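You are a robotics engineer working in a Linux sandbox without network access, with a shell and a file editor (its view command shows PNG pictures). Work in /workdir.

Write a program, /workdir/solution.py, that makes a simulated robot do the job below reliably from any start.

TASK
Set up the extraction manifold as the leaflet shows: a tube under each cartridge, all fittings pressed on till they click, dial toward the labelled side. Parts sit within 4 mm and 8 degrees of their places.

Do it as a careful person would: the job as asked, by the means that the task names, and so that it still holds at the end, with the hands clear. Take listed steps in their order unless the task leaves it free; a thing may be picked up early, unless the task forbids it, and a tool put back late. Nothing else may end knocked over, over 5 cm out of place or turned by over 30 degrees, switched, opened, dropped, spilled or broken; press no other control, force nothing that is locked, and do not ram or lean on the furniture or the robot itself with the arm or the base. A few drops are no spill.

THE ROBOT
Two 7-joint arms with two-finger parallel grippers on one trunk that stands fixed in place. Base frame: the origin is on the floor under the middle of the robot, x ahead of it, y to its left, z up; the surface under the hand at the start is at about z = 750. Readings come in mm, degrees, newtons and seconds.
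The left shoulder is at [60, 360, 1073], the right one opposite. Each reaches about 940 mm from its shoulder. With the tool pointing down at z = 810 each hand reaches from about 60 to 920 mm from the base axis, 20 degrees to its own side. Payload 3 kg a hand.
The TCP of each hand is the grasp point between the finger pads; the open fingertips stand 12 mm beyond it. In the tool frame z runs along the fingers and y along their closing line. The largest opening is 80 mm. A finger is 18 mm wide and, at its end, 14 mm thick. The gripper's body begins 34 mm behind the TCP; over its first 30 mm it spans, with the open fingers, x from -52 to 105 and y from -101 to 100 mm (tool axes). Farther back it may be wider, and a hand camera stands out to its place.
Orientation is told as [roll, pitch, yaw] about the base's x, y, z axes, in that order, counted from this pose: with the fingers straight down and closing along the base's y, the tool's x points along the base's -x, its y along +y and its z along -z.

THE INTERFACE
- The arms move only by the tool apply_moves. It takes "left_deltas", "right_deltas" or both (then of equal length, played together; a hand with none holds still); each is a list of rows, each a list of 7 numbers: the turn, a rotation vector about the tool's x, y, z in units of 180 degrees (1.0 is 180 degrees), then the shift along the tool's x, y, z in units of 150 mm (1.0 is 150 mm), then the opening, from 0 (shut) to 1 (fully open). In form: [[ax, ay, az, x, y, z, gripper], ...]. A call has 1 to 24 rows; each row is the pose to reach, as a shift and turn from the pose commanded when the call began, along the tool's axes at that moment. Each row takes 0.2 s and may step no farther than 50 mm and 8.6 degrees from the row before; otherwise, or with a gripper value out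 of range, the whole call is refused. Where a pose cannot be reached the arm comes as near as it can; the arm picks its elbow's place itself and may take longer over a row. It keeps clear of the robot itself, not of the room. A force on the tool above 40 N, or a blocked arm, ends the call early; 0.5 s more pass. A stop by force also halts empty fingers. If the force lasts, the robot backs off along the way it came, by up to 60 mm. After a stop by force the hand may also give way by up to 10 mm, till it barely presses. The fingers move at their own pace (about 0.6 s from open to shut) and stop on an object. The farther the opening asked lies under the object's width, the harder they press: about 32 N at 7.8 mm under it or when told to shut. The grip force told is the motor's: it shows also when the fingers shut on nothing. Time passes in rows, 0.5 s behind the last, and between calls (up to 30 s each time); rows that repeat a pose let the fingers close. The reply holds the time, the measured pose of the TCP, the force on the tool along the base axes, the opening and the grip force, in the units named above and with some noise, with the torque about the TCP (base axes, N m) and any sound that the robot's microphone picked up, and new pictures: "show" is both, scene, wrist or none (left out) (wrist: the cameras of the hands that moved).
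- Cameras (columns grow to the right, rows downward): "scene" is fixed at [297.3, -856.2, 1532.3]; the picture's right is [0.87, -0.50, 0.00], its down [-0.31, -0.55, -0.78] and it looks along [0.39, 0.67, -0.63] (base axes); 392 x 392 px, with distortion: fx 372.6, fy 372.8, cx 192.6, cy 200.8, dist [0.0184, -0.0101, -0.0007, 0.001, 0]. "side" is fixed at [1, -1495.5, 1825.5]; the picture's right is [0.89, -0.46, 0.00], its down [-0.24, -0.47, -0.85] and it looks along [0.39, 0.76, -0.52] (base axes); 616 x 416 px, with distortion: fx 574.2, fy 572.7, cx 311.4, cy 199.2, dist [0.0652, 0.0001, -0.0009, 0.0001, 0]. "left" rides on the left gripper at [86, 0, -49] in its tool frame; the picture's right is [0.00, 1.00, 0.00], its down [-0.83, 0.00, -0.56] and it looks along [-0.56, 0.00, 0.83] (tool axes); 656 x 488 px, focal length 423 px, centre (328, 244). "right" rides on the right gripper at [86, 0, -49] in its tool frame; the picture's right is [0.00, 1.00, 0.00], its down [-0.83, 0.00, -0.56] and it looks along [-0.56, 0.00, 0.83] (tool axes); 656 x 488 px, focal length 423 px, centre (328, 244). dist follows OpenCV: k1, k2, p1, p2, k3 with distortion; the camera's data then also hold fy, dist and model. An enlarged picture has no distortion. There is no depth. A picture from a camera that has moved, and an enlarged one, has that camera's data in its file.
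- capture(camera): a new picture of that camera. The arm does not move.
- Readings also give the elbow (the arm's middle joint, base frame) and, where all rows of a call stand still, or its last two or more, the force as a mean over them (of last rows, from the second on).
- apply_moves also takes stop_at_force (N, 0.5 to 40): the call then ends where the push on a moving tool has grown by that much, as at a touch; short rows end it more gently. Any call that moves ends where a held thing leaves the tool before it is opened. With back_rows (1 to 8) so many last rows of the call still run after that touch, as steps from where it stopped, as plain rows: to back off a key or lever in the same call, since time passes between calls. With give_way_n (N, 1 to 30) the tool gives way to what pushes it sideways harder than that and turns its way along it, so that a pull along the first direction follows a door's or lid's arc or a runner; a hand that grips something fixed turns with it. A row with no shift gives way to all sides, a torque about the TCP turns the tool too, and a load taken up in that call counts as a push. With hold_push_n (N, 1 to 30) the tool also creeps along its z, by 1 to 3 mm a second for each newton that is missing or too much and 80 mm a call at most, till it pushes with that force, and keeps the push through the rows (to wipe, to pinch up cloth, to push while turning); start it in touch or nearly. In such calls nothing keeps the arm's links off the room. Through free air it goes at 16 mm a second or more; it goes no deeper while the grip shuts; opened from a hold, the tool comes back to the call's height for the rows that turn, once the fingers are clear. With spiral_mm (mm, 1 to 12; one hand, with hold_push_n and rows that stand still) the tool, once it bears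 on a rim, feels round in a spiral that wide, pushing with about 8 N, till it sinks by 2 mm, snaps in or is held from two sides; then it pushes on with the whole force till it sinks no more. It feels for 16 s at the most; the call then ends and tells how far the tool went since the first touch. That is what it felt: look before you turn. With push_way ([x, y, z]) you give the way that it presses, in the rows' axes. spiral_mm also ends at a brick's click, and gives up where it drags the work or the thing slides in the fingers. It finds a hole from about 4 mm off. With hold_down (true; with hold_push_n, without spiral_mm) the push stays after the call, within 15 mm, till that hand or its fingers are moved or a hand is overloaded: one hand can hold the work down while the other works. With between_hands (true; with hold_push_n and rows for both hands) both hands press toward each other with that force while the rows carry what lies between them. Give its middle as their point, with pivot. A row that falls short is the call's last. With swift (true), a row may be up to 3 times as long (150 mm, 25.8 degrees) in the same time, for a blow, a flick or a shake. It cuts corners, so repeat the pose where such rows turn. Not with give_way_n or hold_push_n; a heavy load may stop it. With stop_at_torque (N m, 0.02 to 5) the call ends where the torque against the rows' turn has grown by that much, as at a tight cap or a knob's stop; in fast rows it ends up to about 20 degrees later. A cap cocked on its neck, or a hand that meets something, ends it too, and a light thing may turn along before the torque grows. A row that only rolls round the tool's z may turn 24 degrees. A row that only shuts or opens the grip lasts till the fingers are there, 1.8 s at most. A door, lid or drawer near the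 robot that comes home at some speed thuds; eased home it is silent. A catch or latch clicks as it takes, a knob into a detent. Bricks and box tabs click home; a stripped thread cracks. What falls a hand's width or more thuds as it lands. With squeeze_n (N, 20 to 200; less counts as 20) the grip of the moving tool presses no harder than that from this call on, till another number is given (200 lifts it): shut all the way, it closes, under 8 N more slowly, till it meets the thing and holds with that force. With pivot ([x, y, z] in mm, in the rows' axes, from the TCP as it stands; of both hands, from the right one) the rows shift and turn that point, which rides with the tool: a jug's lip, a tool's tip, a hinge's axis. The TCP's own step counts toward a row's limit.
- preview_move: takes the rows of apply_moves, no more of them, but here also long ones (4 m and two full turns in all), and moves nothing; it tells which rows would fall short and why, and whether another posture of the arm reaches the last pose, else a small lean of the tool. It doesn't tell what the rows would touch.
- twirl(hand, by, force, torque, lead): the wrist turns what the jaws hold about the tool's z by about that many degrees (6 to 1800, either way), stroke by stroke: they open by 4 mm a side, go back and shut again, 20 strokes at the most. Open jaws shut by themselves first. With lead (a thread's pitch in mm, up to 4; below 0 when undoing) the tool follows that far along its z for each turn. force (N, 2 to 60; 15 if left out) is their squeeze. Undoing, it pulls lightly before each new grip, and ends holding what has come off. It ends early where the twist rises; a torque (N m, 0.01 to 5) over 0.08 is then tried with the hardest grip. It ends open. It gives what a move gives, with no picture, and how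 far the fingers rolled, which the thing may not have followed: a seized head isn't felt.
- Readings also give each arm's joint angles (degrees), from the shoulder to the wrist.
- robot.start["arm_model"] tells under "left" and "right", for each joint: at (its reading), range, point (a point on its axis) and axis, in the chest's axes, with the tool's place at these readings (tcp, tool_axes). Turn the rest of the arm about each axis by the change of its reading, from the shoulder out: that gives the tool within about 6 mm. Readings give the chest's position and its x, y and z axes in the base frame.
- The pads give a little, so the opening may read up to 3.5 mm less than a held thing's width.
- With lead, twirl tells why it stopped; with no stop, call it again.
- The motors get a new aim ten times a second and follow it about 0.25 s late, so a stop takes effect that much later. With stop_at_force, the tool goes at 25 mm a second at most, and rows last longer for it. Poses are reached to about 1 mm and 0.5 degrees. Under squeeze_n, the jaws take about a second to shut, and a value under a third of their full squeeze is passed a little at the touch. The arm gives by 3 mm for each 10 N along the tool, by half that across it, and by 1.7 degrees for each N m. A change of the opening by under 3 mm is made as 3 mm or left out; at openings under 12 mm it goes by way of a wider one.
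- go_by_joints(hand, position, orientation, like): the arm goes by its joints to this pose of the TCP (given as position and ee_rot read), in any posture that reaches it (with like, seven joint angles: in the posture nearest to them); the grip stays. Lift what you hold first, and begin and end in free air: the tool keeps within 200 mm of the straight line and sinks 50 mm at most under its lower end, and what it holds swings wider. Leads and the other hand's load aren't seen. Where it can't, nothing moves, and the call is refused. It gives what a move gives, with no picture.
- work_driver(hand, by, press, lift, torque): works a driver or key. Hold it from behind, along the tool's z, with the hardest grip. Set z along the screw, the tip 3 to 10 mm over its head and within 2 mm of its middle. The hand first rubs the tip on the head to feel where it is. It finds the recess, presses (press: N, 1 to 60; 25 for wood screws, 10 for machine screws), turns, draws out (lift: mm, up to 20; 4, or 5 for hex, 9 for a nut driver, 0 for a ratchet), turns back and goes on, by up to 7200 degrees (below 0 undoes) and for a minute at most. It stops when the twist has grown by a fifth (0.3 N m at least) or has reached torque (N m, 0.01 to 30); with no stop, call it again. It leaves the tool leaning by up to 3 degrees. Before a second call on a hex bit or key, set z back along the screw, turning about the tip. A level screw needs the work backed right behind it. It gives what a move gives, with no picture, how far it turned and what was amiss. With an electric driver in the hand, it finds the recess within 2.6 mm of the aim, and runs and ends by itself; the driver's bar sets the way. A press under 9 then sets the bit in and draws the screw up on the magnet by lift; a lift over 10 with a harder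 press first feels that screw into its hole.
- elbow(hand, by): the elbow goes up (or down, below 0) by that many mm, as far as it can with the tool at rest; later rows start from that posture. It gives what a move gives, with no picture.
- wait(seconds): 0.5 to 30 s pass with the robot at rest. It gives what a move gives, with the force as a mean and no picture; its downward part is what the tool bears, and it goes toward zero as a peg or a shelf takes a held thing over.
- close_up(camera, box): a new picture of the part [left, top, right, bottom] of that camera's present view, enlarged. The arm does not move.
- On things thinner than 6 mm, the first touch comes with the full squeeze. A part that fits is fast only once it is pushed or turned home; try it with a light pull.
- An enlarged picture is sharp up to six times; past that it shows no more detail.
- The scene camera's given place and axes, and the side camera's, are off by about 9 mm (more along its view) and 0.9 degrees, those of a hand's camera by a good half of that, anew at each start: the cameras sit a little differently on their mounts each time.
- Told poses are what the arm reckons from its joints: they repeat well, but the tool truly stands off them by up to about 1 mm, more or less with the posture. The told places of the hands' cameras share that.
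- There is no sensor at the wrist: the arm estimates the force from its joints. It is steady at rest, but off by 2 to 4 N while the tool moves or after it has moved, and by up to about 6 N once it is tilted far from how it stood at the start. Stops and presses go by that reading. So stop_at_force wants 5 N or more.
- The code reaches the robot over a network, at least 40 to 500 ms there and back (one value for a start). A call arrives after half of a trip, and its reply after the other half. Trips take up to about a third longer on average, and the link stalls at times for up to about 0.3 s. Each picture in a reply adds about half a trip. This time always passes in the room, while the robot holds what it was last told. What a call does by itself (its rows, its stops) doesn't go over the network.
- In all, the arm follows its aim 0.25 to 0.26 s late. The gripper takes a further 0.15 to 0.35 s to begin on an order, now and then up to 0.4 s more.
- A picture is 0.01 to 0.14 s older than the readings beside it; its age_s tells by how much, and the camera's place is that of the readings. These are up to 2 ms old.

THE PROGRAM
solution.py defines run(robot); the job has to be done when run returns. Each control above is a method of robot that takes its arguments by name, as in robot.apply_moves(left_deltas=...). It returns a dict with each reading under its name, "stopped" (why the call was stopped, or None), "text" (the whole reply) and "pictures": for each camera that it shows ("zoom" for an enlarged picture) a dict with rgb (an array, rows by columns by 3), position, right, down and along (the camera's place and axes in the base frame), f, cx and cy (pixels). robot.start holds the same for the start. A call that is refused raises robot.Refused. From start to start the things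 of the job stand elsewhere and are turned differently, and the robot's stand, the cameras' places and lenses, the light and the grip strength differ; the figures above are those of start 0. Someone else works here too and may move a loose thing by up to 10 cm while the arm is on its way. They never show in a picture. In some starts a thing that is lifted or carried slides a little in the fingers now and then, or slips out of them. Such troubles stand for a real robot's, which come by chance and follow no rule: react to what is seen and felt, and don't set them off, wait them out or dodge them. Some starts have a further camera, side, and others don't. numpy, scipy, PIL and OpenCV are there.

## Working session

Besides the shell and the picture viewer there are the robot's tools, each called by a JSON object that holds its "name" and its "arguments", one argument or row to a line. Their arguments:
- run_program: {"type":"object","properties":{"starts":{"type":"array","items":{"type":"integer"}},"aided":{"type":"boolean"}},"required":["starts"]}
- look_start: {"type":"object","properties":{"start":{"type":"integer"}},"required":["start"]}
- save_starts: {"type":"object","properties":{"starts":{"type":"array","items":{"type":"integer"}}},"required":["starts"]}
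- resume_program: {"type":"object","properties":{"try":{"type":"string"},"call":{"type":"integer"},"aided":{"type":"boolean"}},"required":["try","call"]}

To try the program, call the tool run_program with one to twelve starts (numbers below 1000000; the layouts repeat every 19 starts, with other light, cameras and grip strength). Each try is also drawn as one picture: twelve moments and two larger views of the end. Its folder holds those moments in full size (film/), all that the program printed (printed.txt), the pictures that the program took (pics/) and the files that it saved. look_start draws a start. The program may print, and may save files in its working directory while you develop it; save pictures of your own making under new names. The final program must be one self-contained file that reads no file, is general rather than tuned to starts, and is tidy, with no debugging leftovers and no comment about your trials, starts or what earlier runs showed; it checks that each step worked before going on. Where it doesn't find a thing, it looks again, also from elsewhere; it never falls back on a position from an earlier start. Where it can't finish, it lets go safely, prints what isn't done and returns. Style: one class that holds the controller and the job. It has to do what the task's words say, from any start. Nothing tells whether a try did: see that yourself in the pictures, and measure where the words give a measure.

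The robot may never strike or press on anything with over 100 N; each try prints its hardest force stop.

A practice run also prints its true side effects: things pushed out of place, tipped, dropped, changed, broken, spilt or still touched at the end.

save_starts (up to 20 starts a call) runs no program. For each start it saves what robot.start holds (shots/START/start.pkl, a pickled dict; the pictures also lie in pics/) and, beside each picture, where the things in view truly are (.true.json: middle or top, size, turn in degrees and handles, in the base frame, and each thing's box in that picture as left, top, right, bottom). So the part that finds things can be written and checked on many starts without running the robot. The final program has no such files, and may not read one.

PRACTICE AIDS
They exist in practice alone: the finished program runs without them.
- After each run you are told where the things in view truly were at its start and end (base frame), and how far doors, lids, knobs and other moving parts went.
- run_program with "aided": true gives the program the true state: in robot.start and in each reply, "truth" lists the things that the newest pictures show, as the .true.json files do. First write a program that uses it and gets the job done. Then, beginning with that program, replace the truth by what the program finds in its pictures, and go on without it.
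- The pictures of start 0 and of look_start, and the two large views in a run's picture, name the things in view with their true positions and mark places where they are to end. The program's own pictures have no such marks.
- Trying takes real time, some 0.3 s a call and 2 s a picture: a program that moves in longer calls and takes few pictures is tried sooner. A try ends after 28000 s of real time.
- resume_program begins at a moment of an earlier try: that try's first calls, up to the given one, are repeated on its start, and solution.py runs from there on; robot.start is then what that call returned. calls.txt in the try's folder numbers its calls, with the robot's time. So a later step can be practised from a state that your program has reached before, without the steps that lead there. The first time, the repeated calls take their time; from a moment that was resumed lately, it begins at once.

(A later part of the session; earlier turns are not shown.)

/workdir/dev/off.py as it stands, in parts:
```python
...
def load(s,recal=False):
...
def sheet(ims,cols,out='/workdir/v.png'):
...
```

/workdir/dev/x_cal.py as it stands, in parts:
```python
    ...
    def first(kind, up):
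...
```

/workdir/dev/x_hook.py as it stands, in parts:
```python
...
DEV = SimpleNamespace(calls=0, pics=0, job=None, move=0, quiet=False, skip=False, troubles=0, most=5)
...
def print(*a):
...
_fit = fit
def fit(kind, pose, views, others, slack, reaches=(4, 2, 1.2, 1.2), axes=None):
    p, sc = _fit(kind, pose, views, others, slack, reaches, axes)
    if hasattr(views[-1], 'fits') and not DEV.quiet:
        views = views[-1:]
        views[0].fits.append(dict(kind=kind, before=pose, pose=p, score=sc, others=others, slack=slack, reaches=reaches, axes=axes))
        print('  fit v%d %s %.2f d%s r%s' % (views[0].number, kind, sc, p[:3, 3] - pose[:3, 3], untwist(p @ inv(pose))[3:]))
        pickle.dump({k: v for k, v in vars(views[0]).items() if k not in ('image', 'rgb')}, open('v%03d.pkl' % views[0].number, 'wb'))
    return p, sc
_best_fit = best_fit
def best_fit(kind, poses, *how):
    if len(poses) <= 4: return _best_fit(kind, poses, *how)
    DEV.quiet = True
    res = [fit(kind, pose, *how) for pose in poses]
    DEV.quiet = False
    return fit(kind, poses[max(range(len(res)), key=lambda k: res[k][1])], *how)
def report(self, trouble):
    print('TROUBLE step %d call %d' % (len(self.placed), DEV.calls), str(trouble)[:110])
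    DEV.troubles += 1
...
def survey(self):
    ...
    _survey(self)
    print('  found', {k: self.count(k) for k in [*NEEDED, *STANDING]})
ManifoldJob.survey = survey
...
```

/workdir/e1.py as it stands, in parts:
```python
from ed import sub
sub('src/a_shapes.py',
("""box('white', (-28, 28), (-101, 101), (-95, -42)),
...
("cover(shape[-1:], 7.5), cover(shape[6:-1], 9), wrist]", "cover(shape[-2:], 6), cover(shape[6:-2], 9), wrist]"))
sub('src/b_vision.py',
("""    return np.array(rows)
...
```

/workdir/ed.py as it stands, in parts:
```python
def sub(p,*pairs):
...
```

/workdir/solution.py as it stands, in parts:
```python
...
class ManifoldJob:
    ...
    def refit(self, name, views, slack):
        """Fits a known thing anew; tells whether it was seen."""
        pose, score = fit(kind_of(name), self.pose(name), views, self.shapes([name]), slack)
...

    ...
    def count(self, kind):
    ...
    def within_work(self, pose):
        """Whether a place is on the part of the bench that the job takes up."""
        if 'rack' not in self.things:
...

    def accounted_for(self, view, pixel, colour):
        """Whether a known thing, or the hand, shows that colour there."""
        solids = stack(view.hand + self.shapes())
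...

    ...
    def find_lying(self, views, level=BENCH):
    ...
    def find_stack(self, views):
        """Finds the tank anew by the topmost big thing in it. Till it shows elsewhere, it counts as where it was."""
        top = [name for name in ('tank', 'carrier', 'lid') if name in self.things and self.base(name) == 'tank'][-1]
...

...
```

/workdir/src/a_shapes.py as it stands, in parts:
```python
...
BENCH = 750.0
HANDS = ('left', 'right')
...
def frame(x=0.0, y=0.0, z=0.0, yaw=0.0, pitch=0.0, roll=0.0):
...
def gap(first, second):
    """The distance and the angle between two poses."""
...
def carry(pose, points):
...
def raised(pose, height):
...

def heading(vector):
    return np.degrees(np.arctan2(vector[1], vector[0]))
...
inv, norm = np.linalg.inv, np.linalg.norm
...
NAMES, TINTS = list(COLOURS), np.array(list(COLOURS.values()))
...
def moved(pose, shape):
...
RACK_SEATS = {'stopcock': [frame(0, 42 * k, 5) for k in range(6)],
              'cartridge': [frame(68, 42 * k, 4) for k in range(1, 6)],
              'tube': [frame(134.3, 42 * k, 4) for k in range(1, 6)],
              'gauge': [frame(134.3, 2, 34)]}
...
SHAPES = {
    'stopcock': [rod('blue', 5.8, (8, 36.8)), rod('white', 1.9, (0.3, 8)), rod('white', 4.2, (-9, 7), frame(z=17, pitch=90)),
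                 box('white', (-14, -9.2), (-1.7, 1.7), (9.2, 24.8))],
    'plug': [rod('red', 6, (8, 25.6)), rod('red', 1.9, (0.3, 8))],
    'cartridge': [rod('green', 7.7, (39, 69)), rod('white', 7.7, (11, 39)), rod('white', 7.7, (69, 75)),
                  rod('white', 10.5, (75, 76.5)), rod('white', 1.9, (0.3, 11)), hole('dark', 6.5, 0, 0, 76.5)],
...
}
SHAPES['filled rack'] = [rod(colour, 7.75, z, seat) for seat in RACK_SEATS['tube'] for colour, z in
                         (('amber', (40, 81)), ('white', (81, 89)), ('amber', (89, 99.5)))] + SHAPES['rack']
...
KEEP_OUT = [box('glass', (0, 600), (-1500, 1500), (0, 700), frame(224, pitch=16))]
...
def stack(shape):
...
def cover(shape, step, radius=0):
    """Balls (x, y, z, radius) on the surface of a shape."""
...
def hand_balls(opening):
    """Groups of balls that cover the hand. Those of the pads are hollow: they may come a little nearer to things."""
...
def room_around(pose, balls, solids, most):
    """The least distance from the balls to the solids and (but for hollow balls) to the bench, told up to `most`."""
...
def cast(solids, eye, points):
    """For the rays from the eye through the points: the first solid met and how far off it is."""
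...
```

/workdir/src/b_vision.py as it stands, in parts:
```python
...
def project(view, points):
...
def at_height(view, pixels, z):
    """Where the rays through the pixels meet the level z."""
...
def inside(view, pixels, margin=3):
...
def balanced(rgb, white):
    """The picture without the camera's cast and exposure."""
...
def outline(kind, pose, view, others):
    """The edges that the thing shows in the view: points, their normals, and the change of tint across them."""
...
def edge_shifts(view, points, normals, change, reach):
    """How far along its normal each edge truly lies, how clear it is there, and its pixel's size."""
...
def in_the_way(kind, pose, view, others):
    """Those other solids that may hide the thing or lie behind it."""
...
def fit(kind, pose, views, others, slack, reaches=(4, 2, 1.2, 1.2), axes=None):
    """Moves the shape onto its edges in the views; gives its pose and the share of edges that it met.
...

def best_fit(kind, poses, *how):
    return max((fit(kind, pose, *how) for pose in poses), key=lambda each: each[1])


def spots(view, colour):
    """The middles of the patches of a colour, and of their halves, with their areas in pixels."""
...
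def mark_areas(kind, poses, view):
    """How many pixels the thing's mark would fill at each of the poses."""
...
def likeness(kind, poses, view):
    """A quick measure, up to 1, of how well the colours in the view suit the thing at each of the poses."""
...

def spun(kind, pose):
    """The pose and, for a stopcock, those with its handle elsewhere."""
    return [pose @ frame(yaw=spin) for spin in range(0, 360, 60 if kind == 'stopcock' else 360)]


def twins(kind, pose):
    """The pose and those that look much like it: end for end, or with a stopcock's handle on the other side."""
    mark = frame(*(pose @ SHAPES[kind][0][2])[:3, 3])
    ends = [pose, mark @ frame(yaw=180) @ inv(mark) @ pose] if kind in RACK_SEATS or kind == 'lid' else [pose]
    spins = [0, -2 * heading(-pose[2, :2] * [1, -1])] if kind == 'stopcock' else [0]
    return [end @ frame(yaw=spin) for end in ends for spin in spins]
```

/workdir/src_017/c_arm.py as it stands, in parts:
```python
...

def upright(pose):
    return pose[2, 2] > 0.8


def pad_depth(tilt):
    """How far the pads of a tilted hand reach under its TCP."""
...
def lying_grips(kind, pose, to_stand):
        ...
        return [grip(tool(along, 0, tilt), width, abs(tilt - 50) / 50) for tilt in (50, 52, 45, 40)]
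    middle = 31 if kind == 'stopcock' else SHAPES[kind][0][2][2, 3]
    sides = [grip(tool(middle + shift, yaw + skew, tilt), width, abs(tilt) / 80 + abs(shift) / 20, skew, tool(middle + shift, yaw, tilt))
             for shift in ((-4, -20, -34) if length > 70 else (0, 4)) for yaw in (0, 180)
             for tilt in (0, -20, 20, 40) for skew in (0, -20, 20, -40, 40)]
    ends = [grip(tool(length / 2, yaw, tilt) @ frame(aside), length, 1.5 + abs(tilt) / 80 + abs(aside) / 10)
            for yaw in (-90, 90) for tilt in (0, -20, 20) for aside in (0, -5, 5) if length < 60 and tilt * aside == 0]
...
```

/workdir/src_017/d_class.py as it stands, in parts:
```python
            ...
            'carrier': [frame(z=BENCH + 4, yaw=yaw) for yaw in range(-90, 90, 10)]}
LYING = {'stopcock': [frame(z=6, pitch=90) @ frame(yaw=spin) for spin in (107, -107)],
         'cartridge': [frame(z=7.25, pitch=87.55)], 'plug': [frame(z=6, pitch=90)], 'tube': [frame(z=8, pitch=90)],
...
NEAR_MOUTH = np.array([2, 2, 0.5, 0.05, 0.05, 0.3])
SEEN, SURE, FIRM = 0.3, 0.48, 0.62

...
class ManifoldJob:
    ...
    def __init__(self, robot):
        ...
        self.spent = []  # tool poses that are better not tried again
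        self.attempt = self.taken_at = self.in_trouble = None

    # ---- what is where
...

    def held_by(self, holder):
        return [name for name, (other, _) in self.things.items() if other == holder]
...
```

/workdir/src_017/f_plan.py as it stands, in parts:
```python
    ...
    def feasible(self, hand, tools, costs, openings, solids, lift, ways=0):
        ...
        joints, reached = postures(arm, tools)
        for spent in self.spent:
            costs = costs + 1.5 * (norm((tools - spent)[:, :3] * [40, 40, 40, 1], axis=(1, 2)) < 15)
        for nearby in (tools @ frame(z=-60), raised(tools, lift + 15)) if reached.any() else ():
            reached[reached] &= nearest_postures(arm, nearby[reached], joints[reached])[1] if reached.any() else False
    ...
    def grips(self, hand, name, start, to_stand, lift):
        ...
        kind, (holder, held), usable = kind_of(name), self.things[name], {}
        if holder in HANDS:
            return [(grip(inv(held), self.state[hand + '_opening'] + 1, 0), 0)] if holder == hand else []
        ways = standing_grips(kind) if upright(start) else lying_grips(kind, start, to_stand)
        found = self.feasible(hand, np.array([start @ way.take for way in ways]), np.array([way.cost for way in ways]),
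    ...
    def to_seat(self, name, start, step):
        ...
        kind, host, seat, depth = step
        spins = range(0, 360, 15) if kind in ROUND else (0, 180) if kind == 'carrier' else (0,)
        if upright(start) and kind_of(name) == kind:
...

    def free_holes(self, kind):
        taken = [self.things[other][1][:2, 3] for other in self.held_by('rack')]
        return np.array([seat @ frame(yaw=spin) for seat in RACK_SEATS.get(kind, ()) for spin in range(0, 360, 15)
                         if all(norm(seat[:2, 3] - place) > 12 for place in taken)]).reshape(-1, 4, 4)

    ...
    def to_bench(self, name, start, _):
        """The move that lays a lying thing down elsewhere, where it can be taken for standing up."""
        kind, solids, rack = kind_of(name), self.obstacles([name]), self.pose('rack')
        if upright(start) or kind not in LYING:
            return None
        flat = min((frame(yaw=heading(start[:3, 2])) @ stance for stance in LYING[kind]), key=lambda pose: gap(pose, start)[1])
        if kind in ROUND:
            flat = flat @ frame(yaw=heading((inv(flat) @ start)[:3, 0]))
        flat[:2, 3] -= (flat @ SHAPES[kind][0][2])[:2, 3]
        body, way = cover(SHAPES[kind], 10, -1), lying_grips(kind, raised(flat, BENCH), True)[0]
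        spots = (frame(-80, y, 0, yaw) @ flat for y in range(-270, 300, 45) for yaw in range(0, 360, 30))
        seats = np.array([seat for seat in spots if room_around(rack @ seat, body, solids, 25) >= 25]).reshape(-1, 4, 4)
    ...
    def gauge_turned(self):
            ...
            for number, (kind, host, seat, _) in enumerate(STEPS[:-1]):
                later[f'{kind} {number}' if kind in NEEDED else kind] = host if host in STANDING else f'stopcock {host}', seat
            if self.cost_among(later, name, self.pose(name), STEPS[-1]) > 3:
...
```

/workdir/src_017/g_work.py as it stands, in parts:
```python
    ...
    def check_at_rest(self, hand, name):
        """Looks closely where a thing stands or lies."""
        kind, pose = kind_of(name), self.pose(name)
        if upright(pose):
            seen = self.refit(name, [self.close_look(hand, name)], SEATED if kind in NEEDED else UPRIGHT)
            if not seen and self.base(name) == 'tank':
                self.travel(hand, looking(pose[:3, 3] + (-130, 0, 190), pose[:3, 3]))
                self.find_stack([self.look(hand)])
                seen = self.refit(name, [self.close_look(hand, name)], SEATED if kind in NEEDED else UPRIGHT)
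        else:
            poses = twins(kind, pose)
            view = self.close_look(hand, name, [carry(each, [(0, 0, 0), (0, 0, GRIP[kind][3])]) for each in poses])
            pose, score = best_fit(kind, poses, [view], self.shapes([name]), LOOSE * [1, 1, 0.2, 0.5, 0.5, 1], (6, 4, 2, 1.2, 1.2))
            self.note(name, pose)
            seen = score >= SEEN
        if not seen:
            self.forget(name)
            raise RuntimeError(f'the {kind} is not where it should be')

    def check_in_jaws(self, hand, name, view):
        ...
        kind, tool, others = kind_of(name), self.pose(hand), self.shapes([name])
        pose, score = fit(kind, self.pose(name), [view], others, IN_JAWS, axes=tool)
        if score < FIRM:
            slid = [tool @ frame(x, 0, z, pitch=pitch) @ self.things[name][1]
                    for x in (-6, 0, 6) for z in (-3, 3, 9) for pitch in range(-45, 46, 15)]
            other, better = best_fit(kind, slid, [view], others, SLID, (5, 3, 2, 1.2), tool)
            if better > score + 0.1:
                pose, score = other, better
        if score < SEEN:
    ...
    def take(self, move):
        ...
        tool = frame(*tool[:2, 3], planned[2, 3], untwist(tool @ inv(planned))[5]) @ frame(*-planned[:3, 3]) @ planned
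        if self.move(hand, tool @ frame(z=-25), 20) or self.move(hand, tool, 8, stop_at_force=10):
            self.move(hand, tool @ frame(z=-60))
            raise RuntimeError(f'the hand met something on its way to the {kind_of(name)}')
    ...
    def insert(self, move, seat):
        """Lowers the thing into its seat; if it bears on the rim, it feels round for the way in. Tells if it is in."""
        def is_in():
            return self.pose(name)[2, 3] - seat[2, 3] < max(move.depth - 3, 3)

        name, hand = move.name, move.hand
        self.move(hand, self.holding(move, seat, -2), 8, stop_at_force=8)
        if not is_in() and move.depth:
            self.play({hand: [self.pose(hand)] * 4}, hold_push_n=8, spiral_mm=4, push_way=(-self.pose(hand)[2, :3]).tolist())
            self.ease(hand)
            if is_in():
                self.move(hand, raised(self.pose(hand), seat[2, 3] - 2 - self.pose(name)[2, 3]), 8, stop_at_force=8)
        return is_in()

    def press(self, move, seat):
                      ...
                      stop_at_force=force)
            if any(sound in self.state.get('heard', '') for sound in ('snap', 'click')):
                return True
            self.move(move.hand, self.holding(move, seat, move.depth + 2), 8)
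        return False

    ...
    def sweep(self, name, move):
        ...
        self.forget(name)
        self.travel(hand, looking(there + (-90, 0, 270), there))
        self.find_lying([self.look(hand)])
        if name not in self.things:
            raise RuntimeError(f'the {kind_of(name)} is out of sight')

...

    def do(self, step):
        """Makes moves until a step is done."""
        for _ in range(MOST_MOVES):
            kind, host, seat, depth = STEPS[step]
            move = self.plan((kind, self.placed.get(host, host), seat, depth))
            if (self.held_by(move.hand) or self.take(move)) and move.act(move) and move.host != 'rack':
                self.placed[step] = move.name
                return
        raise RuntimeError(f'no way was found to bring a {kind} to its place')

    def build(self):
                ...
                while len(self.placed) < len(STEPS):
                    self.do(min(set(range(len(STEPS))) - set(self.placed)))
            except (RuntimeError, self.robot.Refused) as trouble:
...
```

```bash
cd /workdir && cat > e2.py <<'E'
from ed import sub
sub('src/b_vision.py',
("""def best_fit(kind, poses, *how):
    return max((fit(kind, pose, *how) for pose in poses), key=lambda each: each[1])
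""", """def handle_proof(pose, view, others):
    \"\"\"How many more of the faint edges of a stopcock's handle are there than are wanting.\"\"\"
    points, normals, change = outline('stopcock', pose, view, in_the_way('stopcock', pose, view, view.hand + others))
    outer = norm(carry(inv(pose), points)[:, :2], axis=1) > 6.3
    if not outer.any():
        return 0
    shifts, clear, _ = edge_shifts(view, points[outer], normals[outer], change[outer], 1)
    return (np.minimum(clear / 0.3, 1) * np.exp(-(shifts / 0.8) ** 2) - 0.45).sum()


def best_fit(kind, poses, views, others, *how):
    \"\"\"The best of the fits from several poses; in doubt, the one that is turned like the first.\"\"\"
    def merit(each):
        proof = np.mean([handle_proof(each[0], view, others) for view in views]) if kind == 'stopcock' else 0
        return each[1] + proof / 100 - gap(each[0], poses[0])[1] / 9000

    return max((fit(kind, pose, views, others, *how) for pose in poses), key=merit)
"""),
("""def spun(kind, pose):
    \"\"\"The pose and, for a stopcock, those with its handle elsewhere.\"\"\"
    return [pose @ frame(yaw=spin) for spin in range(0, 360, 60 if kind == 'stopcock' else 360)]


def twins(kind, pose):
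    \"\"\"The pose and those that look much like it: end for end, or with a stopcock's handle on the other side.\"\"\"
    mark = frame(*(pose @ SHAPES[kind][0][2])[:3, 3])
    ends = [pose, mark @ frame(yaw=180) @ inv(mark) @ pose] if kind in RACK_SEATS or kind == 'lid' else [pose]
    spins = [0, -2 * heading(-pose[2, :2] * [1, -1])] if kind == 'stopcock' else [0]
    return [end @ frame(yaw=spin) for end in ends for spin in spins]
""", """def spun(kind, pose, step=60):
    \"\"\"The pose and, for a stopcock, those with its handle elsewhere.\"\"\"
    return [pose @ frame(yaw=spin) for spin in range(0, 360, step if kind == 'stopcock' else 360)]


def twins(kind, pose, step=60):
    \"\"\"The pose and those that look much like it: with the handle elsewhere, or end for end.\"\"\"
    mark = frame(*(pose @ SHAPES[kind][0][2])[:3, 3])
    ends = [pose, mark @ frame(yaw=180) @ inv(mark) @ pose] if kind == 'lid' or not upright(pose) else [pose]
    return [each for end in ends for each in spun(kind, end, step)]
"""))
sub('src/a_shapes.py',
("""def heading(vector):""", """def upright(pose):
    return pose[2, 2] > 0.8


def heading(vector):"""))
sub('src/c_arm.py',
("""def upright(pose):
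    return pose[2, 2] > 0.8


""", ""),
("""    middle = 31 if kind == 'stopcock' else SHAPES[kind][0][2][2, 3]
    sides = [grip(tool(middle + shift, yaw + skew, tilt), width, abs(tilt) / 80 + abs(shift) / 20, skew, tool(middle + shift, yaw, tilt))
             for shift in ((-4, -20, -34) if length > 70 else (0, 4)) for yaw in (0, 180)
             for tilt in (0, -20, 20, 40) for skew in (0, -20, 20, -40, 40)]
""", """    middle = along if kind == 'stopcock' else SHAPES[kind][0][2][2, 3]
    sides = [grip(tool(middle + shift, yaw + skew, tilt), width, abs(tilt) / 80 + abs(shift) / 20, skew, tool(middle + shift, yaw, tilt))
             for shift in ((-4, -20, -34) if length > 70 else (0, 3)) for yaw in (0, 180)
             for tilt in (0, -20, 20, 40) for skew in (0, -20, 20, -40, 40)]
    if kind == 'stopcock':  # the pads must clear its handle
        handle = stack(moved(pose, SHAPES[kind][3:]))
        sides = [way for way in sides if room_around(pose @ way.take, hand_balls(19)[0], handle, 3) > 2.9]
"""))
sub('src/d_class.py',
("for spin in (107, -107)]", "for spin in (102, -102)]"),
("SEEN, SURE, FIRM = 0.3, 0.48, 0.62", "ASKEW = np.array([10, 10, 6, 8, 8, 15])\nSEEN, CLEAR, SURE, FIRM = 0.3, 0.42, 0.48, 0.62"),
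("""        self.attempt = self.taken_at = self.in_trouble = None
""", """        self.doubted = []  # poses at which a close look showed nothing
        self.attempt = self.taken_at = self.in_trouble = self.clicked = None
"""),
("""    def held_by(self, holder):""", """    def next_step(self):
        \"\"\"The number of the first step that isn't done, and that step with its host's name.\"\"\"
        number = min(set(range(len(STEPS))) - set(self.placed))
        kind, host, seat, depth = STEPS[number]
        return number, (kind, self.placed.get(host, host), seat, depth)

    def held_by(self, holder):"""))
E
python e2.py; cat > src/e_find.py <<'E'

    def refit(self, name, views, slack, least=CLEAR):
        """Fits a known thing anew; tells whether it was seen."""
        kind = kind_of(name)
        pose, score = best_fit(kind, spun(kind, self.pose(name)), views, self.shapes([name]), slack)
        if score >= least:
            self.note(name, pose, self.things[name][0])
        return score >= least

    def add(self, kind, pose, holder=None):
        names = (f'{kind} {number}' for number in itertools.count(1))
        name = next(name for name in names if name not in self.things) if kind in NEEDED else kind
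        self.note(name, pose, holder)
        return name

    def forget(self, name):
        for other in self.held_by(name):
            self.forget(other)
        self.placed = {step: other for step, other in self.placed.items() if other != name}
        del self.things[name]

    def missing(self, kind):
        return sum(kind_of(name) == kind for name in self.things) < NEEDED.get(kind, 1)

    def within_work(self, pose):
        """Whether a place is on the part of the bench that the job takes up."""
        if 'rack' not in self.things:
            return 250 < pose[0, 3] < 1000 and abs(pose[1, 3]) < 800
        x, y, _ = carry(inv(self.pose('rack')), pose[:3, 3])
        return -220 < x < 215 and -850 < y < 420

    def accounted_for(self, view, pixel, colour):
        """Whether a known thing, or the hand, shows that colour there."""
        solids = stack(view.hand + self.shapes())
        rays = at_height(view, pixel + 3 * np.array([[0, 0], [1, 0], [-1, 0], [0, 1], [0, -1]]), BENCH)
        met, _ = cast(solids, view.pose[:3, 3], rays)
        return (solids.colour[met[met >= 0]] == colour).any()

    def sightings(self, kind, views, stances, slack, shelf=None):
        """Yields fits of a shape to the patches of its colour, the likeliest first; with a shelf, to those on it."""
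        marks, colour, guesses = (stances @ SHAPES[kind][0][2])[:, :3, 3], SHAPES[kind][0][0], []
        for view in views:
            for pixel, area in spots(view, NAMES[colour]):
                poses = stances.copy()
                poses[:, :3, 3] += at_height(view, pixel, marks[:, 2:]) - marks
                mark = poses[0] @ SHAPES[kind][0][2]
                if self.within_work(mark) and (not shelf or (np.abs(inv(shelf[2]) @ mark[:, 3])[:2] < shelf[3][:2] + 12).all()):
                    share = area / mark_areas(kind, poses, view)
                    alike = likeness(kind, poses, view) * (share > 0.25) * (share < 1.5)
                    guesses.append((alike.max(), view, pixel, poses[np.argsort(-alike)[:18 if kind == 'carrier' else 4]]))
        for alike, view, pixel, poses in sorted(guesses, key=lambda guess: -guess[0]):
            if alike > 0.25 and not self.accounted_for(view, pixel, colour):
                pose, score = best_fit(kind, poses, [view], self.shapes(), slack, (7, 5, 3, 2))
                if score > 0.8 * SEEN:
                    yield *best_fit(kind, twins(kind, pose, 180), views, self.shapes(), slack, (5, 3, 1.5)), None

    def in_rack(self, kind, views):
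        """Yields fits to what stands in the rack's free holes."""
        for seat in self.free_holes(kind, 360) if 'rack' in self.things else ():
            poses = np.array([self.pose('rack') @ seat @ frame(yaw=spin) for spin in range(0, 360, 360 if kind in ROUND else 45)])
            if max(likeness(kind, poses, view).max() for view in views) > 0.15:
                yield *best_fit(kind, poses, views, self.shapes(), SEATED, (3, 2)), 'rack'

    def lying(self, kind, views):
        """Yields fits to what lies on the bench, or has fallen on the rack or the lid."""
        shelves = [solid for name, part in (('rack', slice(3)), ('lid', slice(1, 2))) if name in self.things
                   for solid in moved(self.pose(name), SHAPES[name][part])]
        for shelf in [None] + shelves:
            level = shelf[2][2, 3] + shelf[3][2] if shelf else BENCH
            stances = np.array([frame(z=level, yaw=yaw) @ stance for yaw in range(0, 360, 15) for stance in LYING[kind]])
            found = self.sightings(kind, views, stances, ASKEW if shelf else LOOSE, shelf)
            yield from itertools.islice(found, 4 if shelf else 3 + 3 * NEEDED[kind])

    def find(self, kind, fits):
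        """Adds things of a kind until none is missing: clear fits at once, fair ones if none is better."""
        def take(pose, score, holder, least):
            if score >= least and self.missing(kind):
                if room_around(pose @ SHAPES[kind][0][2], np.zeros((1, 4)), stack(self.shapes() or KEEP_OUT), 3) >= 3:
                    self.add(kind, pose, holder)

        fair = []
        for pose, score, holder in fits if self.missing(kind) else ():
            fair.append((pose, score * 0.8 ** sum(gap(pose, other)[0] < 40 for other in self.doubted), holder))
            take(*fair[-1], SURE)
            if not self.missing(kind):
                break
        for each in sorted(fair, key=lambda each: -each[1]):
            take(*each, SEEN)

    def find_standing(self, kind, views, stances):
        found = self.sightings('filled rack' if kind == 'rack' else kind, views, np.array(stances), UPRIGHT)
        self.find(kind, itertools.islice(found, 6))

    def find_stack(self, views):
        """Finds the tank anew by the topmost big thing in it. Till it shows elsewhere, it counts as where it was."""
        top = [name for name in ('tank', 'carrier', 'lid') if name in self.things and self.base(name) == 'tank'][-1]
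        pose, score = fit(top, self.pose(top), views, self.shapes([top]), UPRIGHT)
        if score < SURE:
            known, self.things = self.things, {name: self.things[name] for name in self.things if self.base(name) != 'tank'}
            self.find_standing(top, views, [frame(z=pose[2, 3], yaw=yaw) for yaw in range(-45, 46, 3)])
            found, self.things = self.things.get(top), known
            pose = found[1] if found else pose if score >= SEEN else self.pose(top)
        self.shift(top, pose)

    def find_at_seat(self, views):
        """Looks whether the next step's thing is at its seat already: home, or else to be taken again."""
        number, (kind, host, seat, depth) = self.next_step()
        goal = self.pose(host) @ seat
        poses = [each for height in (0, depth) for each in spun(kind, raised(goal, height))]
        pose, score = best_fit(kind, poses, views, self.shapes(), ASKEW, (7, 5, 3, 1.5))
        if score >= CLEAR and upright(pose):
            home = norm(pose[:3, 3] - goal[:3, 3]) < 5 and (kind not in FITTINGS or self.clicked == number)
            if home:
                self.placed[number] = self.add(kind, goal, host)
            else:
                self.add(kind, pose)

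    def find_all(self, views):
        """Looks for each thing where it was last, and for what is missing everywhere."""
        if 'rack' in self.things:
            self.refit('rack', views, UPRIGHT, SEEN)
        if 'tank' in self.things:
            self.find_stack(views)
        for name in self.held_by(None) + self.held_by('rack'):
            if name not in ('rack', 'tank') and not self.refit(name, views, SEATED if upright(self.pose(name)) else LOOSE):
                self.forget(name)
        if 'tank' in self.things and self.missing(self.next_step()[1][0]):
            self.find_at_seat(views)
        for kind, stances in STANDING.items():
            self.find_standing(kind, views, stances)
        for kind in NEEDED:
            self.find(kind, itertools.chain(self.in_rack(kind, views), self.lying(kind, views)))

E
cat > e3.py <<'E'
from ed import sub
sub('src/f_plan.py',
("""        for spent in self.spent:
            costs = costs + 1.5 * (norm((tools - spent)[:, :3] * [40, 40, 40, 1], axis=(1, 2)) < 15)
""", """        failures = sum(norm((tools - spent)[:, :3] * [40, 40, 40, 1], axis=(1, 2)) < 15 for spent in self.spent)
        reached, costs = reached & (failures < 2), costs + 1.5 * failures
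"""),
("""        if holder in HANDS:
            return [(grip(inv(held), self.state[hand + '_opening'] + 1, 0), 0)] if holder == hand else []
""", """        if holder in HANDS:  # to be stood up, its tip must be in the camera's sight
            fit_for_it = holder == hand and not (to_stand and held[0, 2] > 0.5)
            return [(grip(inv(held), self.state[hand + '_opening'] + 1, 0), 0)] if fit_for_it else []
"""),
("spins = range(0, 360, 15) if kind in ROUND else (0, 180) if kind == 'carrier' else (0,)", "spins = range(0, 360, 15 if kind in ROUND else 360)"),
("""    def free_holes(self, kind):""", """    def free_holes(self, kind, step=15):"""),
("for spin in range(0, 360, 15)\n                         if all(norm(seat", "for spin in range(0, 360, step)\n                         if all(norm(seat"),
("""        kind, solids, rack = kind_of(name), self.obstacles([name]), self.pose('rack')
        if upright(start) or kind not in LYING:
            return None
""", """        kind, solids, rack = kind_of(name), self.obstacles([name]), self.pose('rack')
        if self.things[name][0] in HANDS:
            start = self.taken_at @ self.things[name][1]
        if upright(start) or kind not in LYING:
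            return None
"""),
("""        if kind in ROUND:
            flat = flat @ frame(yaw=heading((inv(flat) @ start)[:3, 0]))
        flat[:2, 3] -= (flat @ SHAPES[kind][0][2])[:2, 3]
        body, way = cover(SHAPES[kind], 10, -1), lying_grips(kind, raised(flat, BENCH), True)[0]
""", """        if kind != 'gauge':
            flat = flat @ frame(yaw=heading((inv(flat) @ start)[:3, 0]))
        flat[:2, 3] -= (flat @ SHAPES[kind][0][2])[:2, 3]
        body, way = cover(SHAPES[kind], 10, -1), lying_grips(kind, raised(flat, BENCH), True)[0]
"""))
sub('src/g_work.py',
("""        kind, pose = kind_of(name), self.pose(name)
        if upright(pose):
            seen = self.refit(name, [self.close_look(hand, name)], SEATED if kind in NEEDED else UPRIGHT)
            if not seen and self.base(name) == 'tank':
                self.travel(hand, looking(pose[:3, 3] + (-130, 0, 190), pose[:3, 3]))
                self.find_stack([self.look(hand)])
                seen = self.refit(name, [self.close_look(hand, name)], SEATED if kind in NEEDED else UPRIGHT)
        else:
            poses = twins(kind, pose)
            view = self.close_look(hand, name, [carry(each, [(0, 0, 0), (0, 0, GRIP[kind][3])]) for each in poses])
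            pose, score = best_fit(kind, poses, [view], self.shapes([name]), LOOSE * [1, 1, 0.2, 0.5, 0.5, 1], (6, 4, 2, 1.2, 1.2))
            self.note(name, pose)
            seen = score >= SEEN
        if not seen:
            self.forget(name)
            raise RuntimeError(f'the {kind} is not where it should be')
""", """        kind, pose = kind_of(name), self.pose(name)
        if upright(pose):
            seen = self.refit(name, [self.close_look(hand, name)], SEATED if kind in NEEDED else UPRIGHT)
        else:
            poses = twins(kind, pose)
            view = self.close_look(hand, name, [carry(each, [(0, 0, 0), (0, 0, GRIP[kind][3])]) for each in poses])
            found, score = best_fit(kind, poses, [view], self.shapes([name]), LOOSE * [1, 1, 0.2, 0.5, 0.5, 1], (6, 4, 2, 1.2, 1.2))
            self.note(name, found)
            seen = score >= CLEAR
        if not seen:
            self.doubted.append(pose)
            self.forget(name)
            raise RuntimeError(f'the {kind} is not where it should be')
"""),
("pose, score = fit(kind, self.pose(name), [view], others, IN_JAWS, axes=tool)", "pose, score = best_fit(kind, spun(kind, self.pose(name)), [view], others, IN_JAWS, (4, 2, 1.2, 1.2), tool)"),
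("""            slid = [tool @ frame(x, 0, z, pitch=pitch) @ self.things[name][1]
                    for x in (-6, 0, 6) for z in (-3, 3, 9) for pitch in range(-45, 46, 15)]
            other, better = best_fit(kind, slid, [view], others, SLID, (5, 3, 2, 1.2), tool)
""", """            slid = [tool @ frame(x, 0, z, pitch=pitch) @ self.things[name][1]
                    for x in (0, -6, 6) for z in (3, -3, 9) for pitch in (0, -15, 15, -30, 30, -45, 45)]
            other, _ = best_fit(kind, slid, [view], others, SLID, (5, 3, 2), tool)
            other, better = best_fit(kind, spun(kind, other), [view], others, SLID, (4, 2, 1.2, 1.2), tool)
"""),
("""        if self.move(hand, tool @ frame(z=-25), 20) or self.move(hand, tool, 8, stop_at_force=10):
""", """        if (self.move(hand, tool @ frame(z=-25), 20) or self.move(hand, tool, 8, stop_at_force=10)
                or (inv(tool) @ self.pose(hand))[2, 3] < -3):
"""),
("""        \"\"\"Lowers the thing into its seat; if it bears on the rim, it feels round for the way in. Tells if it is in.\"\"\"
        def is_in():
            return self.pose(name)[2, 3] - seat[2, 3] < max(move.depth - 3, 3)

        name, hand = move.name, move.hand
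        self.move(hand, self.holding(move, seat, -2), 8, stop_at_force=8)
        if not is_in() and move.depth:
            self.play({hand: [self.pose(hand)] * 4}, hold_push_n=8, spiral_mm=4, push_way=(-self.pose(hand)[2, :3]).tolist())
            self.ease(hand)
            if is_in():
                self.move(hand, raised(self.pose(hand), seat[2, 3] - 2 - self.pose(name)[2, 3]), 8, stop_at_force=8)
        return is_in()
""", """        \"\"\"Lowers the thing into its seat; if it bears on the rim, it feels round for the way in. Tells if it is home.\"\"\"
        def height():
            return self.pose(move.name)[2, 3] - seat[2, 3]

        def lower(to, **options):
            self.move(hand, raised(self.pose(hand), to - height()), 8, **options)

        hand = move.hand
        if not move.depth:
            self.move(hand, self.holding(move, seat, -1.5), 8, stop_at_force=8)
            return True
        self.move(hand, self.holding(move, seat, move.depth - 4), 5)
        if height() > move.depth - 2:
            self.ease(hand)
            self.play({hand: [self.pose(hand)] * 4}, hold_push_n=8, spiral_mm=4, push_way=(-self.pose(hand)[2, :3]).tolist())
            self.ease(hand)
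        if height() > 10:
            lower(3, stop_at_force=12)
        lower(max(height() - 6, -1))
        return height() < 3
"""),
("""            if any(sound in self.state.get('heard', '') for sound in ('snap', 'click')):
                return True
""", """            if any(sound in self.state.get('heard', '') for sound in ('snap', 'click')):
                self.clicked = self.next_step()[0]
                return True
"""),
("""        self.travel(hand, looking(there + (-90, 0, 270), there))
        self.find_lying([self.look(hand)])
        if name not in self.things:
""", """        self.travel(hand, looking(there + (-90, 0, 270), there + (0, 75, 0), 0) @ frame(y=0))
        self.find(kind_of(name), self.lying(kind_of(name), [self.look(hand)]))
        if name not in self.things:
"""),
("""    def do(self, step):
        \"\"\"Makes moves until a step is done.\"\"\"
        for _ in range(MOST_MOVES):
            kind, host, seat, depth = STEPS[step]
            move = self.plan((kind, self.placed.get(host, host), seat, depth))
            if (self.held_by(move.hand) or self.take(move)) and move.act(move) and move.host != 'rack':
                self.placed[step] = move.name
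                return
        raise RuntimeError(f'no way was found to bring a {kind} to its place')
""", """    def do_step(self):
        \"\"\"Makes moves until the next step is done.\"\"\"
        number, step = self.next_step()
        for _ in range(MOST_MOVES):
            move = self.plan(step)
            if (self.held_by(move.hand) or self.take(move)) and move.act(move) and move.host != 'rack':
                self.placed[number] = move.name
                return
        raise RuntimeError(f'no way was found to bring a {step[0]} to its place')
"""),
("self.do(min(set(range(len(STEPS))) - set(self.placed)))", "self.do_step()"))
sub('src/g_work.py',("self.travel(hand, looking(there + (-90, 0, 270), there + (0, 75, 0), 0) @ frame(y=0))","self.travel(hand, looking(there + (-90, 75, 270), there + (0, 75, 0)))"))
sub('dev/x_hook.py',("{k: self.count(k) for k in [*NEEDED, *STANDING]}","{k: sum(kind_of(n) == k for n in self.things) for k in [*NEEDED, *STANDING]}"),
("""    if len(poses) <= 4: return _best_fit(kind, poses, *how)
    DEV.quiet = True
    res = [fit(kind, pose, *how) for pose in poses]
    DEV.quiet = False
    return fit(kind, poses[max(range(len(res)), key=lambda k: res[k][1])], *how)
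""","""    DEV.quiet = True
    p, sc = _best_fit(kind, poses, *how)
    DEV.quiet = False
    record(kind, poses[0], p, sc, *how)
    return p, sc
"""),
("""    p, sc = _fit(kind, pose, views, others, slack, reaches, axes)
    if hasattr""","""    p, sc = _fit(kind, pose, views, others, slack, reaches, axes)
    record(kind, pose, p, sc, views, others, slack, reaches, axes)
    return p, sc
def record(kind, pose, p, sc, views, others, slack, reaches=(4, 2, 1.2, 1.2), axes=None):
    if hasattr"""),
("""open('v%03d.pkl' % views[0].number, 'wb'))
    return p, sc
""","""open('v%03d.pkl' % views[0].number, 'wb'))
"""))
E
python e3.py; cat t11.py t21.py; ls runs/017_*/survey*
```

```text
exec(open('/workdir/dev/off.py').read())
for s in map(int,sys.argv[1:]):
    job,V=load(s,"RECAL" in os.environ)
    t0=time.time(); job.find_all(V); t=time.time()-t0
    sc={n:fit(kind_of(n),job.pose(n),V,job.shapes([n]),UPRIGHT*0+.01,(1.5,))[1] for n in job.things}
    out=[]
    for tr in truth(s):
        k,c=KN[tr['name']]
        P=[job.pose(n) for n in job.things if kind_of(n)==k]
        if not P: out.append('NO '+k); continue
        p=min(P,key=lambda p:norm(carry(p,c)-tr['centre'])); e=carry(p,c)-tr['centre']
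        if norm(e)>2.2: out.append('%s %.1f,%.1f,%.1f'%(k[:3],*e))
    print(s,'t%.0f'%t,{k:job.count(k) for k in NEEDED if job.count(k)!=NEEDED[k]},' '.join('%s:%.2f'%(n,x) for n,x in sc.items() if x<0.45),'|',' '.join(out),flush=True)
    pickle.dump(job.things,open(f'dev/th{s}.pkl','wb'))
exec(open('/workdir/dev/off.py').read())
def tl(T):
    y,p,r=Rotation.from_matrix((T@DOWN)[:3,:3]).as_euler('ZYX',degrees=True); return '%.0f/%.0f'%(y,p)+('r%.0f'%r if abs(r)>8 else '')
def dry(job,verbose):
    out=[]; rng=np.random.default_rng(0)
    while len(job.placed)<len(STEPS) and len(out)<70:
        step=len(job.placed)
        kind,host,seat,depth=STEPS[step]
        host=job.placed.get(host,host)
        try: m=job.plan((kind,host,seat,depth))
        except RuntimeError as e:
            if job.held_by(job.working): out.append('FAIL held '+str(e)); break
            left=[n for n in job.things if kind_of(n)==kind and n not in job.placed.values()]
            out.append('FAIL '+str(e)+' '+show(inv(job.pose('rack'))@job.pose(left[0]))[:42])
            job.things[left[0]]=(host,seat); job.placed[step]=left[0]; continue
        a=job.pose(m.name)@m.grip.take; b=job.pose(m.host)@m.seat@m.grip.held; job.working=m.hand; tag=''
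        if m.way.any():
            n=m.act.args[0]; job.things[m.name]=(m.hand,inv(m.grip.held)); job.spent.append(b)
            y,p,r=Rotation.from_matrix((b@DOWN)[:3,:3]).as_euler('ZYX',degrees=True)
            job.state=dict(job.state); job.state[m.hand+'_position']=raised(b,100)[:3,3]; job.state[m.hand+'_ee_rot']=[r,p,y]; job.state[m.hand+'_opening']=m.grip.width-1
            p=job.pose(n); o=min(strokes(kind_of(n),p),key=lambda e:norm(e[0][:3,3]-(job.pose('rack')@m.seat)[:3,3])+norm(e[1]-m.way))[2]
            job.note(n,frame(*(o-carry(p,(0,0,GRIP[kind_of(n)][3]/2)))[:2])@p); tag=' PUSH %s %.0f,%.0f'%(n[:2],*m.way[:2])
        elif m.name=='tank': tag=' DRAW %.0f'%gap(job.pose('tank'),job.pose('rack')@m.seat)[0]; job.note('tank',job.pose('rack')@m.seat); job.drawn=True
        elif not m.depth: job.note(m.name,job.pose('rack')@m.seat)
        else: job.things[m.name]=(m.host,m.seat)
        fin=m.host!='rack'
        if fin: job.placed[step]=m.name
        out.append('%s%s %s %s>%s%s %.1f%s'%(m.name[:2],m.name[-1] if m.name[-1].isdigit() else '',m.hand[0].upper(),tl(a),tl(b),'' if fin else ' @%.0f,%.0f'%tuple(m.seat[:2,3]),m.cost,tag))
    return len(out),' | '.join(out if verbose else [o for o in out if any(k in o for k in('FAIL','PUSH','DRAW','ga1')) or float(o.split()[-1])>4])
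if __name__=='__main__':
  for s in map(int,sys.argv[1:]):
    job=ManifoldJob(SimpleNamespace(start=pickle.load(open(f'dev/sv{s}.pkl','rb'))[1])); job.things=pickle.load(open(f'dev/th{s}.pkl','rb'))
    t0=time.time(); r=dry(job,len(sys.argv)<4)
    print(s,'rack %.0f,%.0f'%tuple(job.pose('rack')[:2,3]),'t %.0f'%(time.time()-t0),*r,flush=True)
runs/017_start0/survey0049.pkl
runs/017_start0/survey0442.pkl
runs/017_start0/survey0504.pkl
runs/017_start0/survey0518.pkl
runs/017_start0/survey0536.pkl
runs/017_start1/survey0225.pkl
runs/017_start1/survey0368.pkl
runs/017_start1/survey0387.pkl
runs/017_start1/survey0476.pkl
runs/017_start1/survey0492.pkl
runs/017_start10/survey0036.pkl
runs/017_start10/survey0134.pkl
runs/017_start10/survey0210.pkl
runs/017_start10/survey0241.pkl
runs/017_start12/survey0054.pkl
runs/017_start12/survey0080.pkl
runs/017_start12/survey0108.pkl
runs/017_start12/survey0136.pkl
runs/017_start14/survey0055.pkl
runs/017_start14/survey0126.pkl
runs/017_start14/survey0266.pkl
runs/017_start14/survey0282.pkl
runs/017_start14/survey0331.pkl
runs/017_start4/survey0265.pkl
runs/017_start4/survey0307.pkl
runs/017_start4/survey0330.pkl
runs/017_start5/survey0289.pkl
runs/017_start5/survey0307.pkl
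runs/017_start5/survey0368.pkl
runs/017_start5/survey0405.pkl
runs/017_start5/survey0421.pkl
```

```bash
cd /workdir && export OMP_NUM_THREADS=1 OPENBLAS_NUM_THREADS=1; cat >> dev/off.py <<'E'
def resurvey(f):
    views,st,state=pickle.load(open(f,'rb'))
    job=ManifoldJob.__new__(ManifoldJob); vars(job).update(dict(doubted=[],clicked=None),**st,state=state)
    for h in HANDS:
        for v in views[h]: v.image=balanced(v.rgb,job.white[h])
    return job,[v for p in zip(views['left'],views['right']) for v in p]
def count(job,k): return sum(kind_of(n)==k for n in job.things)
E
sed -i 's/job.count(k)/count(job,k)/g' t11.py
cat > t57.py <<'E'
exec(open('/workdir/dev/off.py').read())
for f in sys.argv[1:]:
    job,V=resurvey(f); before={n:job.pose(n) for n in job.things}; pl=len(job.placed)
    t0=time.time(); job.find_all(V); t=time.time()-t0
    sc={n:fit(kind_of(n),job.pose(n),V,job.shapes([n]),UPRIGHT*0+.01,(1.5,))[1] for n in job.things if n not in job.placed.values()}
    new=[n for n in job.things if n not in before or gap(before[n],job.pose(n))[0]>8]
    print(f[14:-4].replace('survey',''),'t%.0f'%t,'rack %.1f %.1f'%gap(before['rack'],job.pose('rack')),'placed+%d'%(len(job.placed)-pl) if len(job.placed)>pl else '',{k:count(job,k) for k in [*NEEDED,*STANDING] if job.missing(k)},' '.join('%s:%.2f'%(n,x) for n,x in sc.items() if x<0.45 and n not in new),
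      '| new',' '.join('%s:%.2f@%.0f,%.0f,%.0f%s'%(n[:4],sc.get(n,0),*job.pose(n)[:3,3],'U' if upright(job.pose(n)) else '') for n in new),flush=True)
E
python t57.py runs/017_start{0,1,10}/survey* runs/017_start12/survey0054.pkl > o1.txt 2>&1 & python t57.py runs/017_start{14,4,5}/survey* > o2.txt 2>&1; wait; cat o1.txt o2.txt
```

```text
0/0049 t8 rack 0.1 0.0  {} tank:0.44 | new stop:0.50@648,-197,756
0/0442 t8 rack 0.7 0.3  {'stopcock': 4} tank:0.27 | new 
0/0504 t5 rack 0.5 0.3  {} tank:0.21 | new stop:0.60@757,-253,888
0/0518 t5 rack 0.5 0.3  {} tank:0.20 | new stop:0.65@758,-251,887
0/0536 t6 rack 0.7 0.3  {} tank:0.23 cartridge 5:0.41 | new stop:0.60@757,-252,887
1/0225 t7 rack 0.3 0.4  {}  | new stop:0.64@549,-408,756
1/0368 t6 rack 0.5 0.3  {}  | new stop:0.63@609,-413,756
1/0387 t2 rack 0.4 0.3  {}  | new 
1/0476 t6 rack 4.7 0.8  {'stopcock': 4} tank:0.30 | new 
1/0492 t6 rack 4.8 0.9  {} tank:0.43 | new cart:0.60@726,-75,754U stop:0.70@518,91,756 gaug:0.57@791,-115,784U
10/0036 t8 rack 0.2 0.0  {}  | new stop:0.67@552,-291,756
10/0134 t8 rack 0.4 0.1  {} stopcock 5:0.44 | new cart:0.43@677,-148,757
10/0210 t9 rack 0.2 0.2  {}  | new carr:0.60@586,-567,754U
10/0241 t5 rack 0.3 0.1  {}  | new carr:0.64@585,-567,754U
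12/0054 t5 rack 0.4 0.2  {} tank:0.40 | new 
14/0055 t8 rack 5.7 1.5  {}  | new stop:0.60@645,50,770
14/0126 t11 rack 4.9 0.8  {'stopcock': 4}  | new cart:0.55@695,11,758 stop:0.37@638,61,770
14/0266 t7 rack 5.0 0.7  {'stopcock': 4}  | new tube:0.49@799,207,754U tube:0.53@799,249,754U cart:0.65@731,82,754U cart:0.62@732,124,754U cart:0.64@732,166,754U stop:0.35@639,62,772
14/0282 t6 rack 4.9 0.7  {'stopcock': 4}  | new tube:0.55@799,207,754U tube:0.59@799,249,754U cart:0.57@731,82,754U cart:0.52@732,124,754U cart:0.56@732,166,754U stop:0.36@640,62,771 gaug:0.53@797,41,784U
14/0331 t8 rack 4.7 0.7  {'stopcock': 4} tank:0.39 | new tube:0.49@799,249,754U cart:0.59@732,81,754U cart:0.57@732,124,754U cart:0.55@732,166,754U stop:0.36@638,61,771 gaug:0.55@797,41,784U
4/0265 t2 rack 0.3 0.1  {} tank:0.32 | new 
4/0307 t12 rack 0.0 0.0  {'cartridge': 2, 'stopcock': 4, 'gauge': 0} rack:0.07 tank:0.28 | new 
4/0330 t12 rack 0.0 0.0  {'cartridge': 2, 'gauge': 0} rack:0.07 tank:0.31 | new stop:0.55@382,-23,756
5/0289 t6 rack 2.1 0.2  {} tank:0.31 | new stop:0.62@492,99,769
5/0307 t6 rack 1.9 0.1  {} tank:0.30 | new stop:0.60@492,98,770
5/0368 t8 rack 1.7 0.1  {} tank:0.28 | new stop:0.68@481,94,770
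5/0405 t8 rack 1.7 0.1  {} tank:0.28 | new stop:0.67@481,94,770
5/0421 t8 rack 1.7 0.1  {} tank:0.25 | new stop:0.64@481,94,770
```

```bash
cd /workdir && export OMP_NUM_THREADS=1 OPENBLAS_NUM_THREADS=1; cat > t58.py <<'E'
exec(open('/workdir/dev/off.py').read())
for f in ('4/survey0307','4/survey0330','14/survey0266','0/survey0049','1/survey0476','12/survey0054'):
    job,V=resurvey('runs/017_start'+f+'.pkl'); p=job.pose('rack'); o=[]
    for off in ((0,0,0),(6,5,2),(-8,6,-3),(5,-10,3),(12,12,0)):
      for reaches in ((12,7,4,2,1.2),(20,12,7,4,2,1.2)):
        job.note('rack',p@frame(off[0],off[1],0,off[2]))
        q,s=fit('rack',job.pose('rack'),V,job.shapes(['rack']),UPRIGHT,reaches); o.append('%.2f:%.1f'%(s,gap(p,q)[0]))
    print(f,*o)
job,V=resurvey('runs/017_start0/survey0442.pkl')
ims=[]
for v in V:
    u=project(v,np.array([757,-252,887.]))
    if inside(v,u): ims.append(cv2.resize(cv2.getRectSubPix(v.rgb,(90,90),tuple(u))[::-1,::-1],(270,270),interpolation=cv2.INTER_CUBIC))
job,V=resurvey('runs/017_start14/survey0266.pkl')
for v in V:
    u=project(v,np.array([642,55,770.]))
    if inside(v,u): ims.append(cv2.resize(cv2.getRectSubPix(v.rgb,(90,90),tuple(u))[::-1,::-1],(270,270),interpolation=cv2.INTER_CUBIC))
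job,V=resurvey('runs/017_start1/survey0476.pkl')
for v in V:
    u=project(v,np.array([518,91,756.]))
    if inside(v,u): ims.append(cv2.resize(cv2.getRectSubPix(v.rgb,(90,90),tuple(u))[::-1,::-1],(270,270),interpolation=cv2.INTER_CUBIC))
sheet(ims,5)
E
python t58.py
```

```text
4/survey0307 0.48:5.9 0.48:5.9 0.46:5.8 0.46:5.9 0.47:5.9 0.47:5.9 0.48:5.9 0.48:5.9 0.01:20.6 0.44:5.8
4/survey0330 0.45:5.6 0.44:5.6 0.45:5.6 0.44:5.6 0.44:5.6 0.44:5.6 0.45:5.6 0.44:5.6 0.02:23.9 0.44:5.6
14/survey0266 0.50:5.1 0.50:5.1 0.50:5.1 0.50:5.1 0.50:5.1 0.50:5.1 0.50:5.1 0.50:5.1 0.50:5.1 0.50:5.1
0/survey0049 0.63:0.1 0.63:0.1 0.57:0.3 0.57:0.3 0.62:0.1 0.63:0.1 0.62:0.2 0.62:0.2 0.53:0.1 0.54:0.1
1/survey0476 0.60:4.7 0.60:4.7 0.58:4.7 0.58:4.7 0.60:4.7 0.60:4.7 0.60:4.7 0.60:4.7 0.04:16.4 0.56:4.6
12/survey0054 0.43:0.4 0.43:0.5 0.40:0.3 0.40:0.2 0.43:1.0 0.43:1.0 0.42:1.0 0.42:1.0 0.32:0.6 0.33:0.5
```

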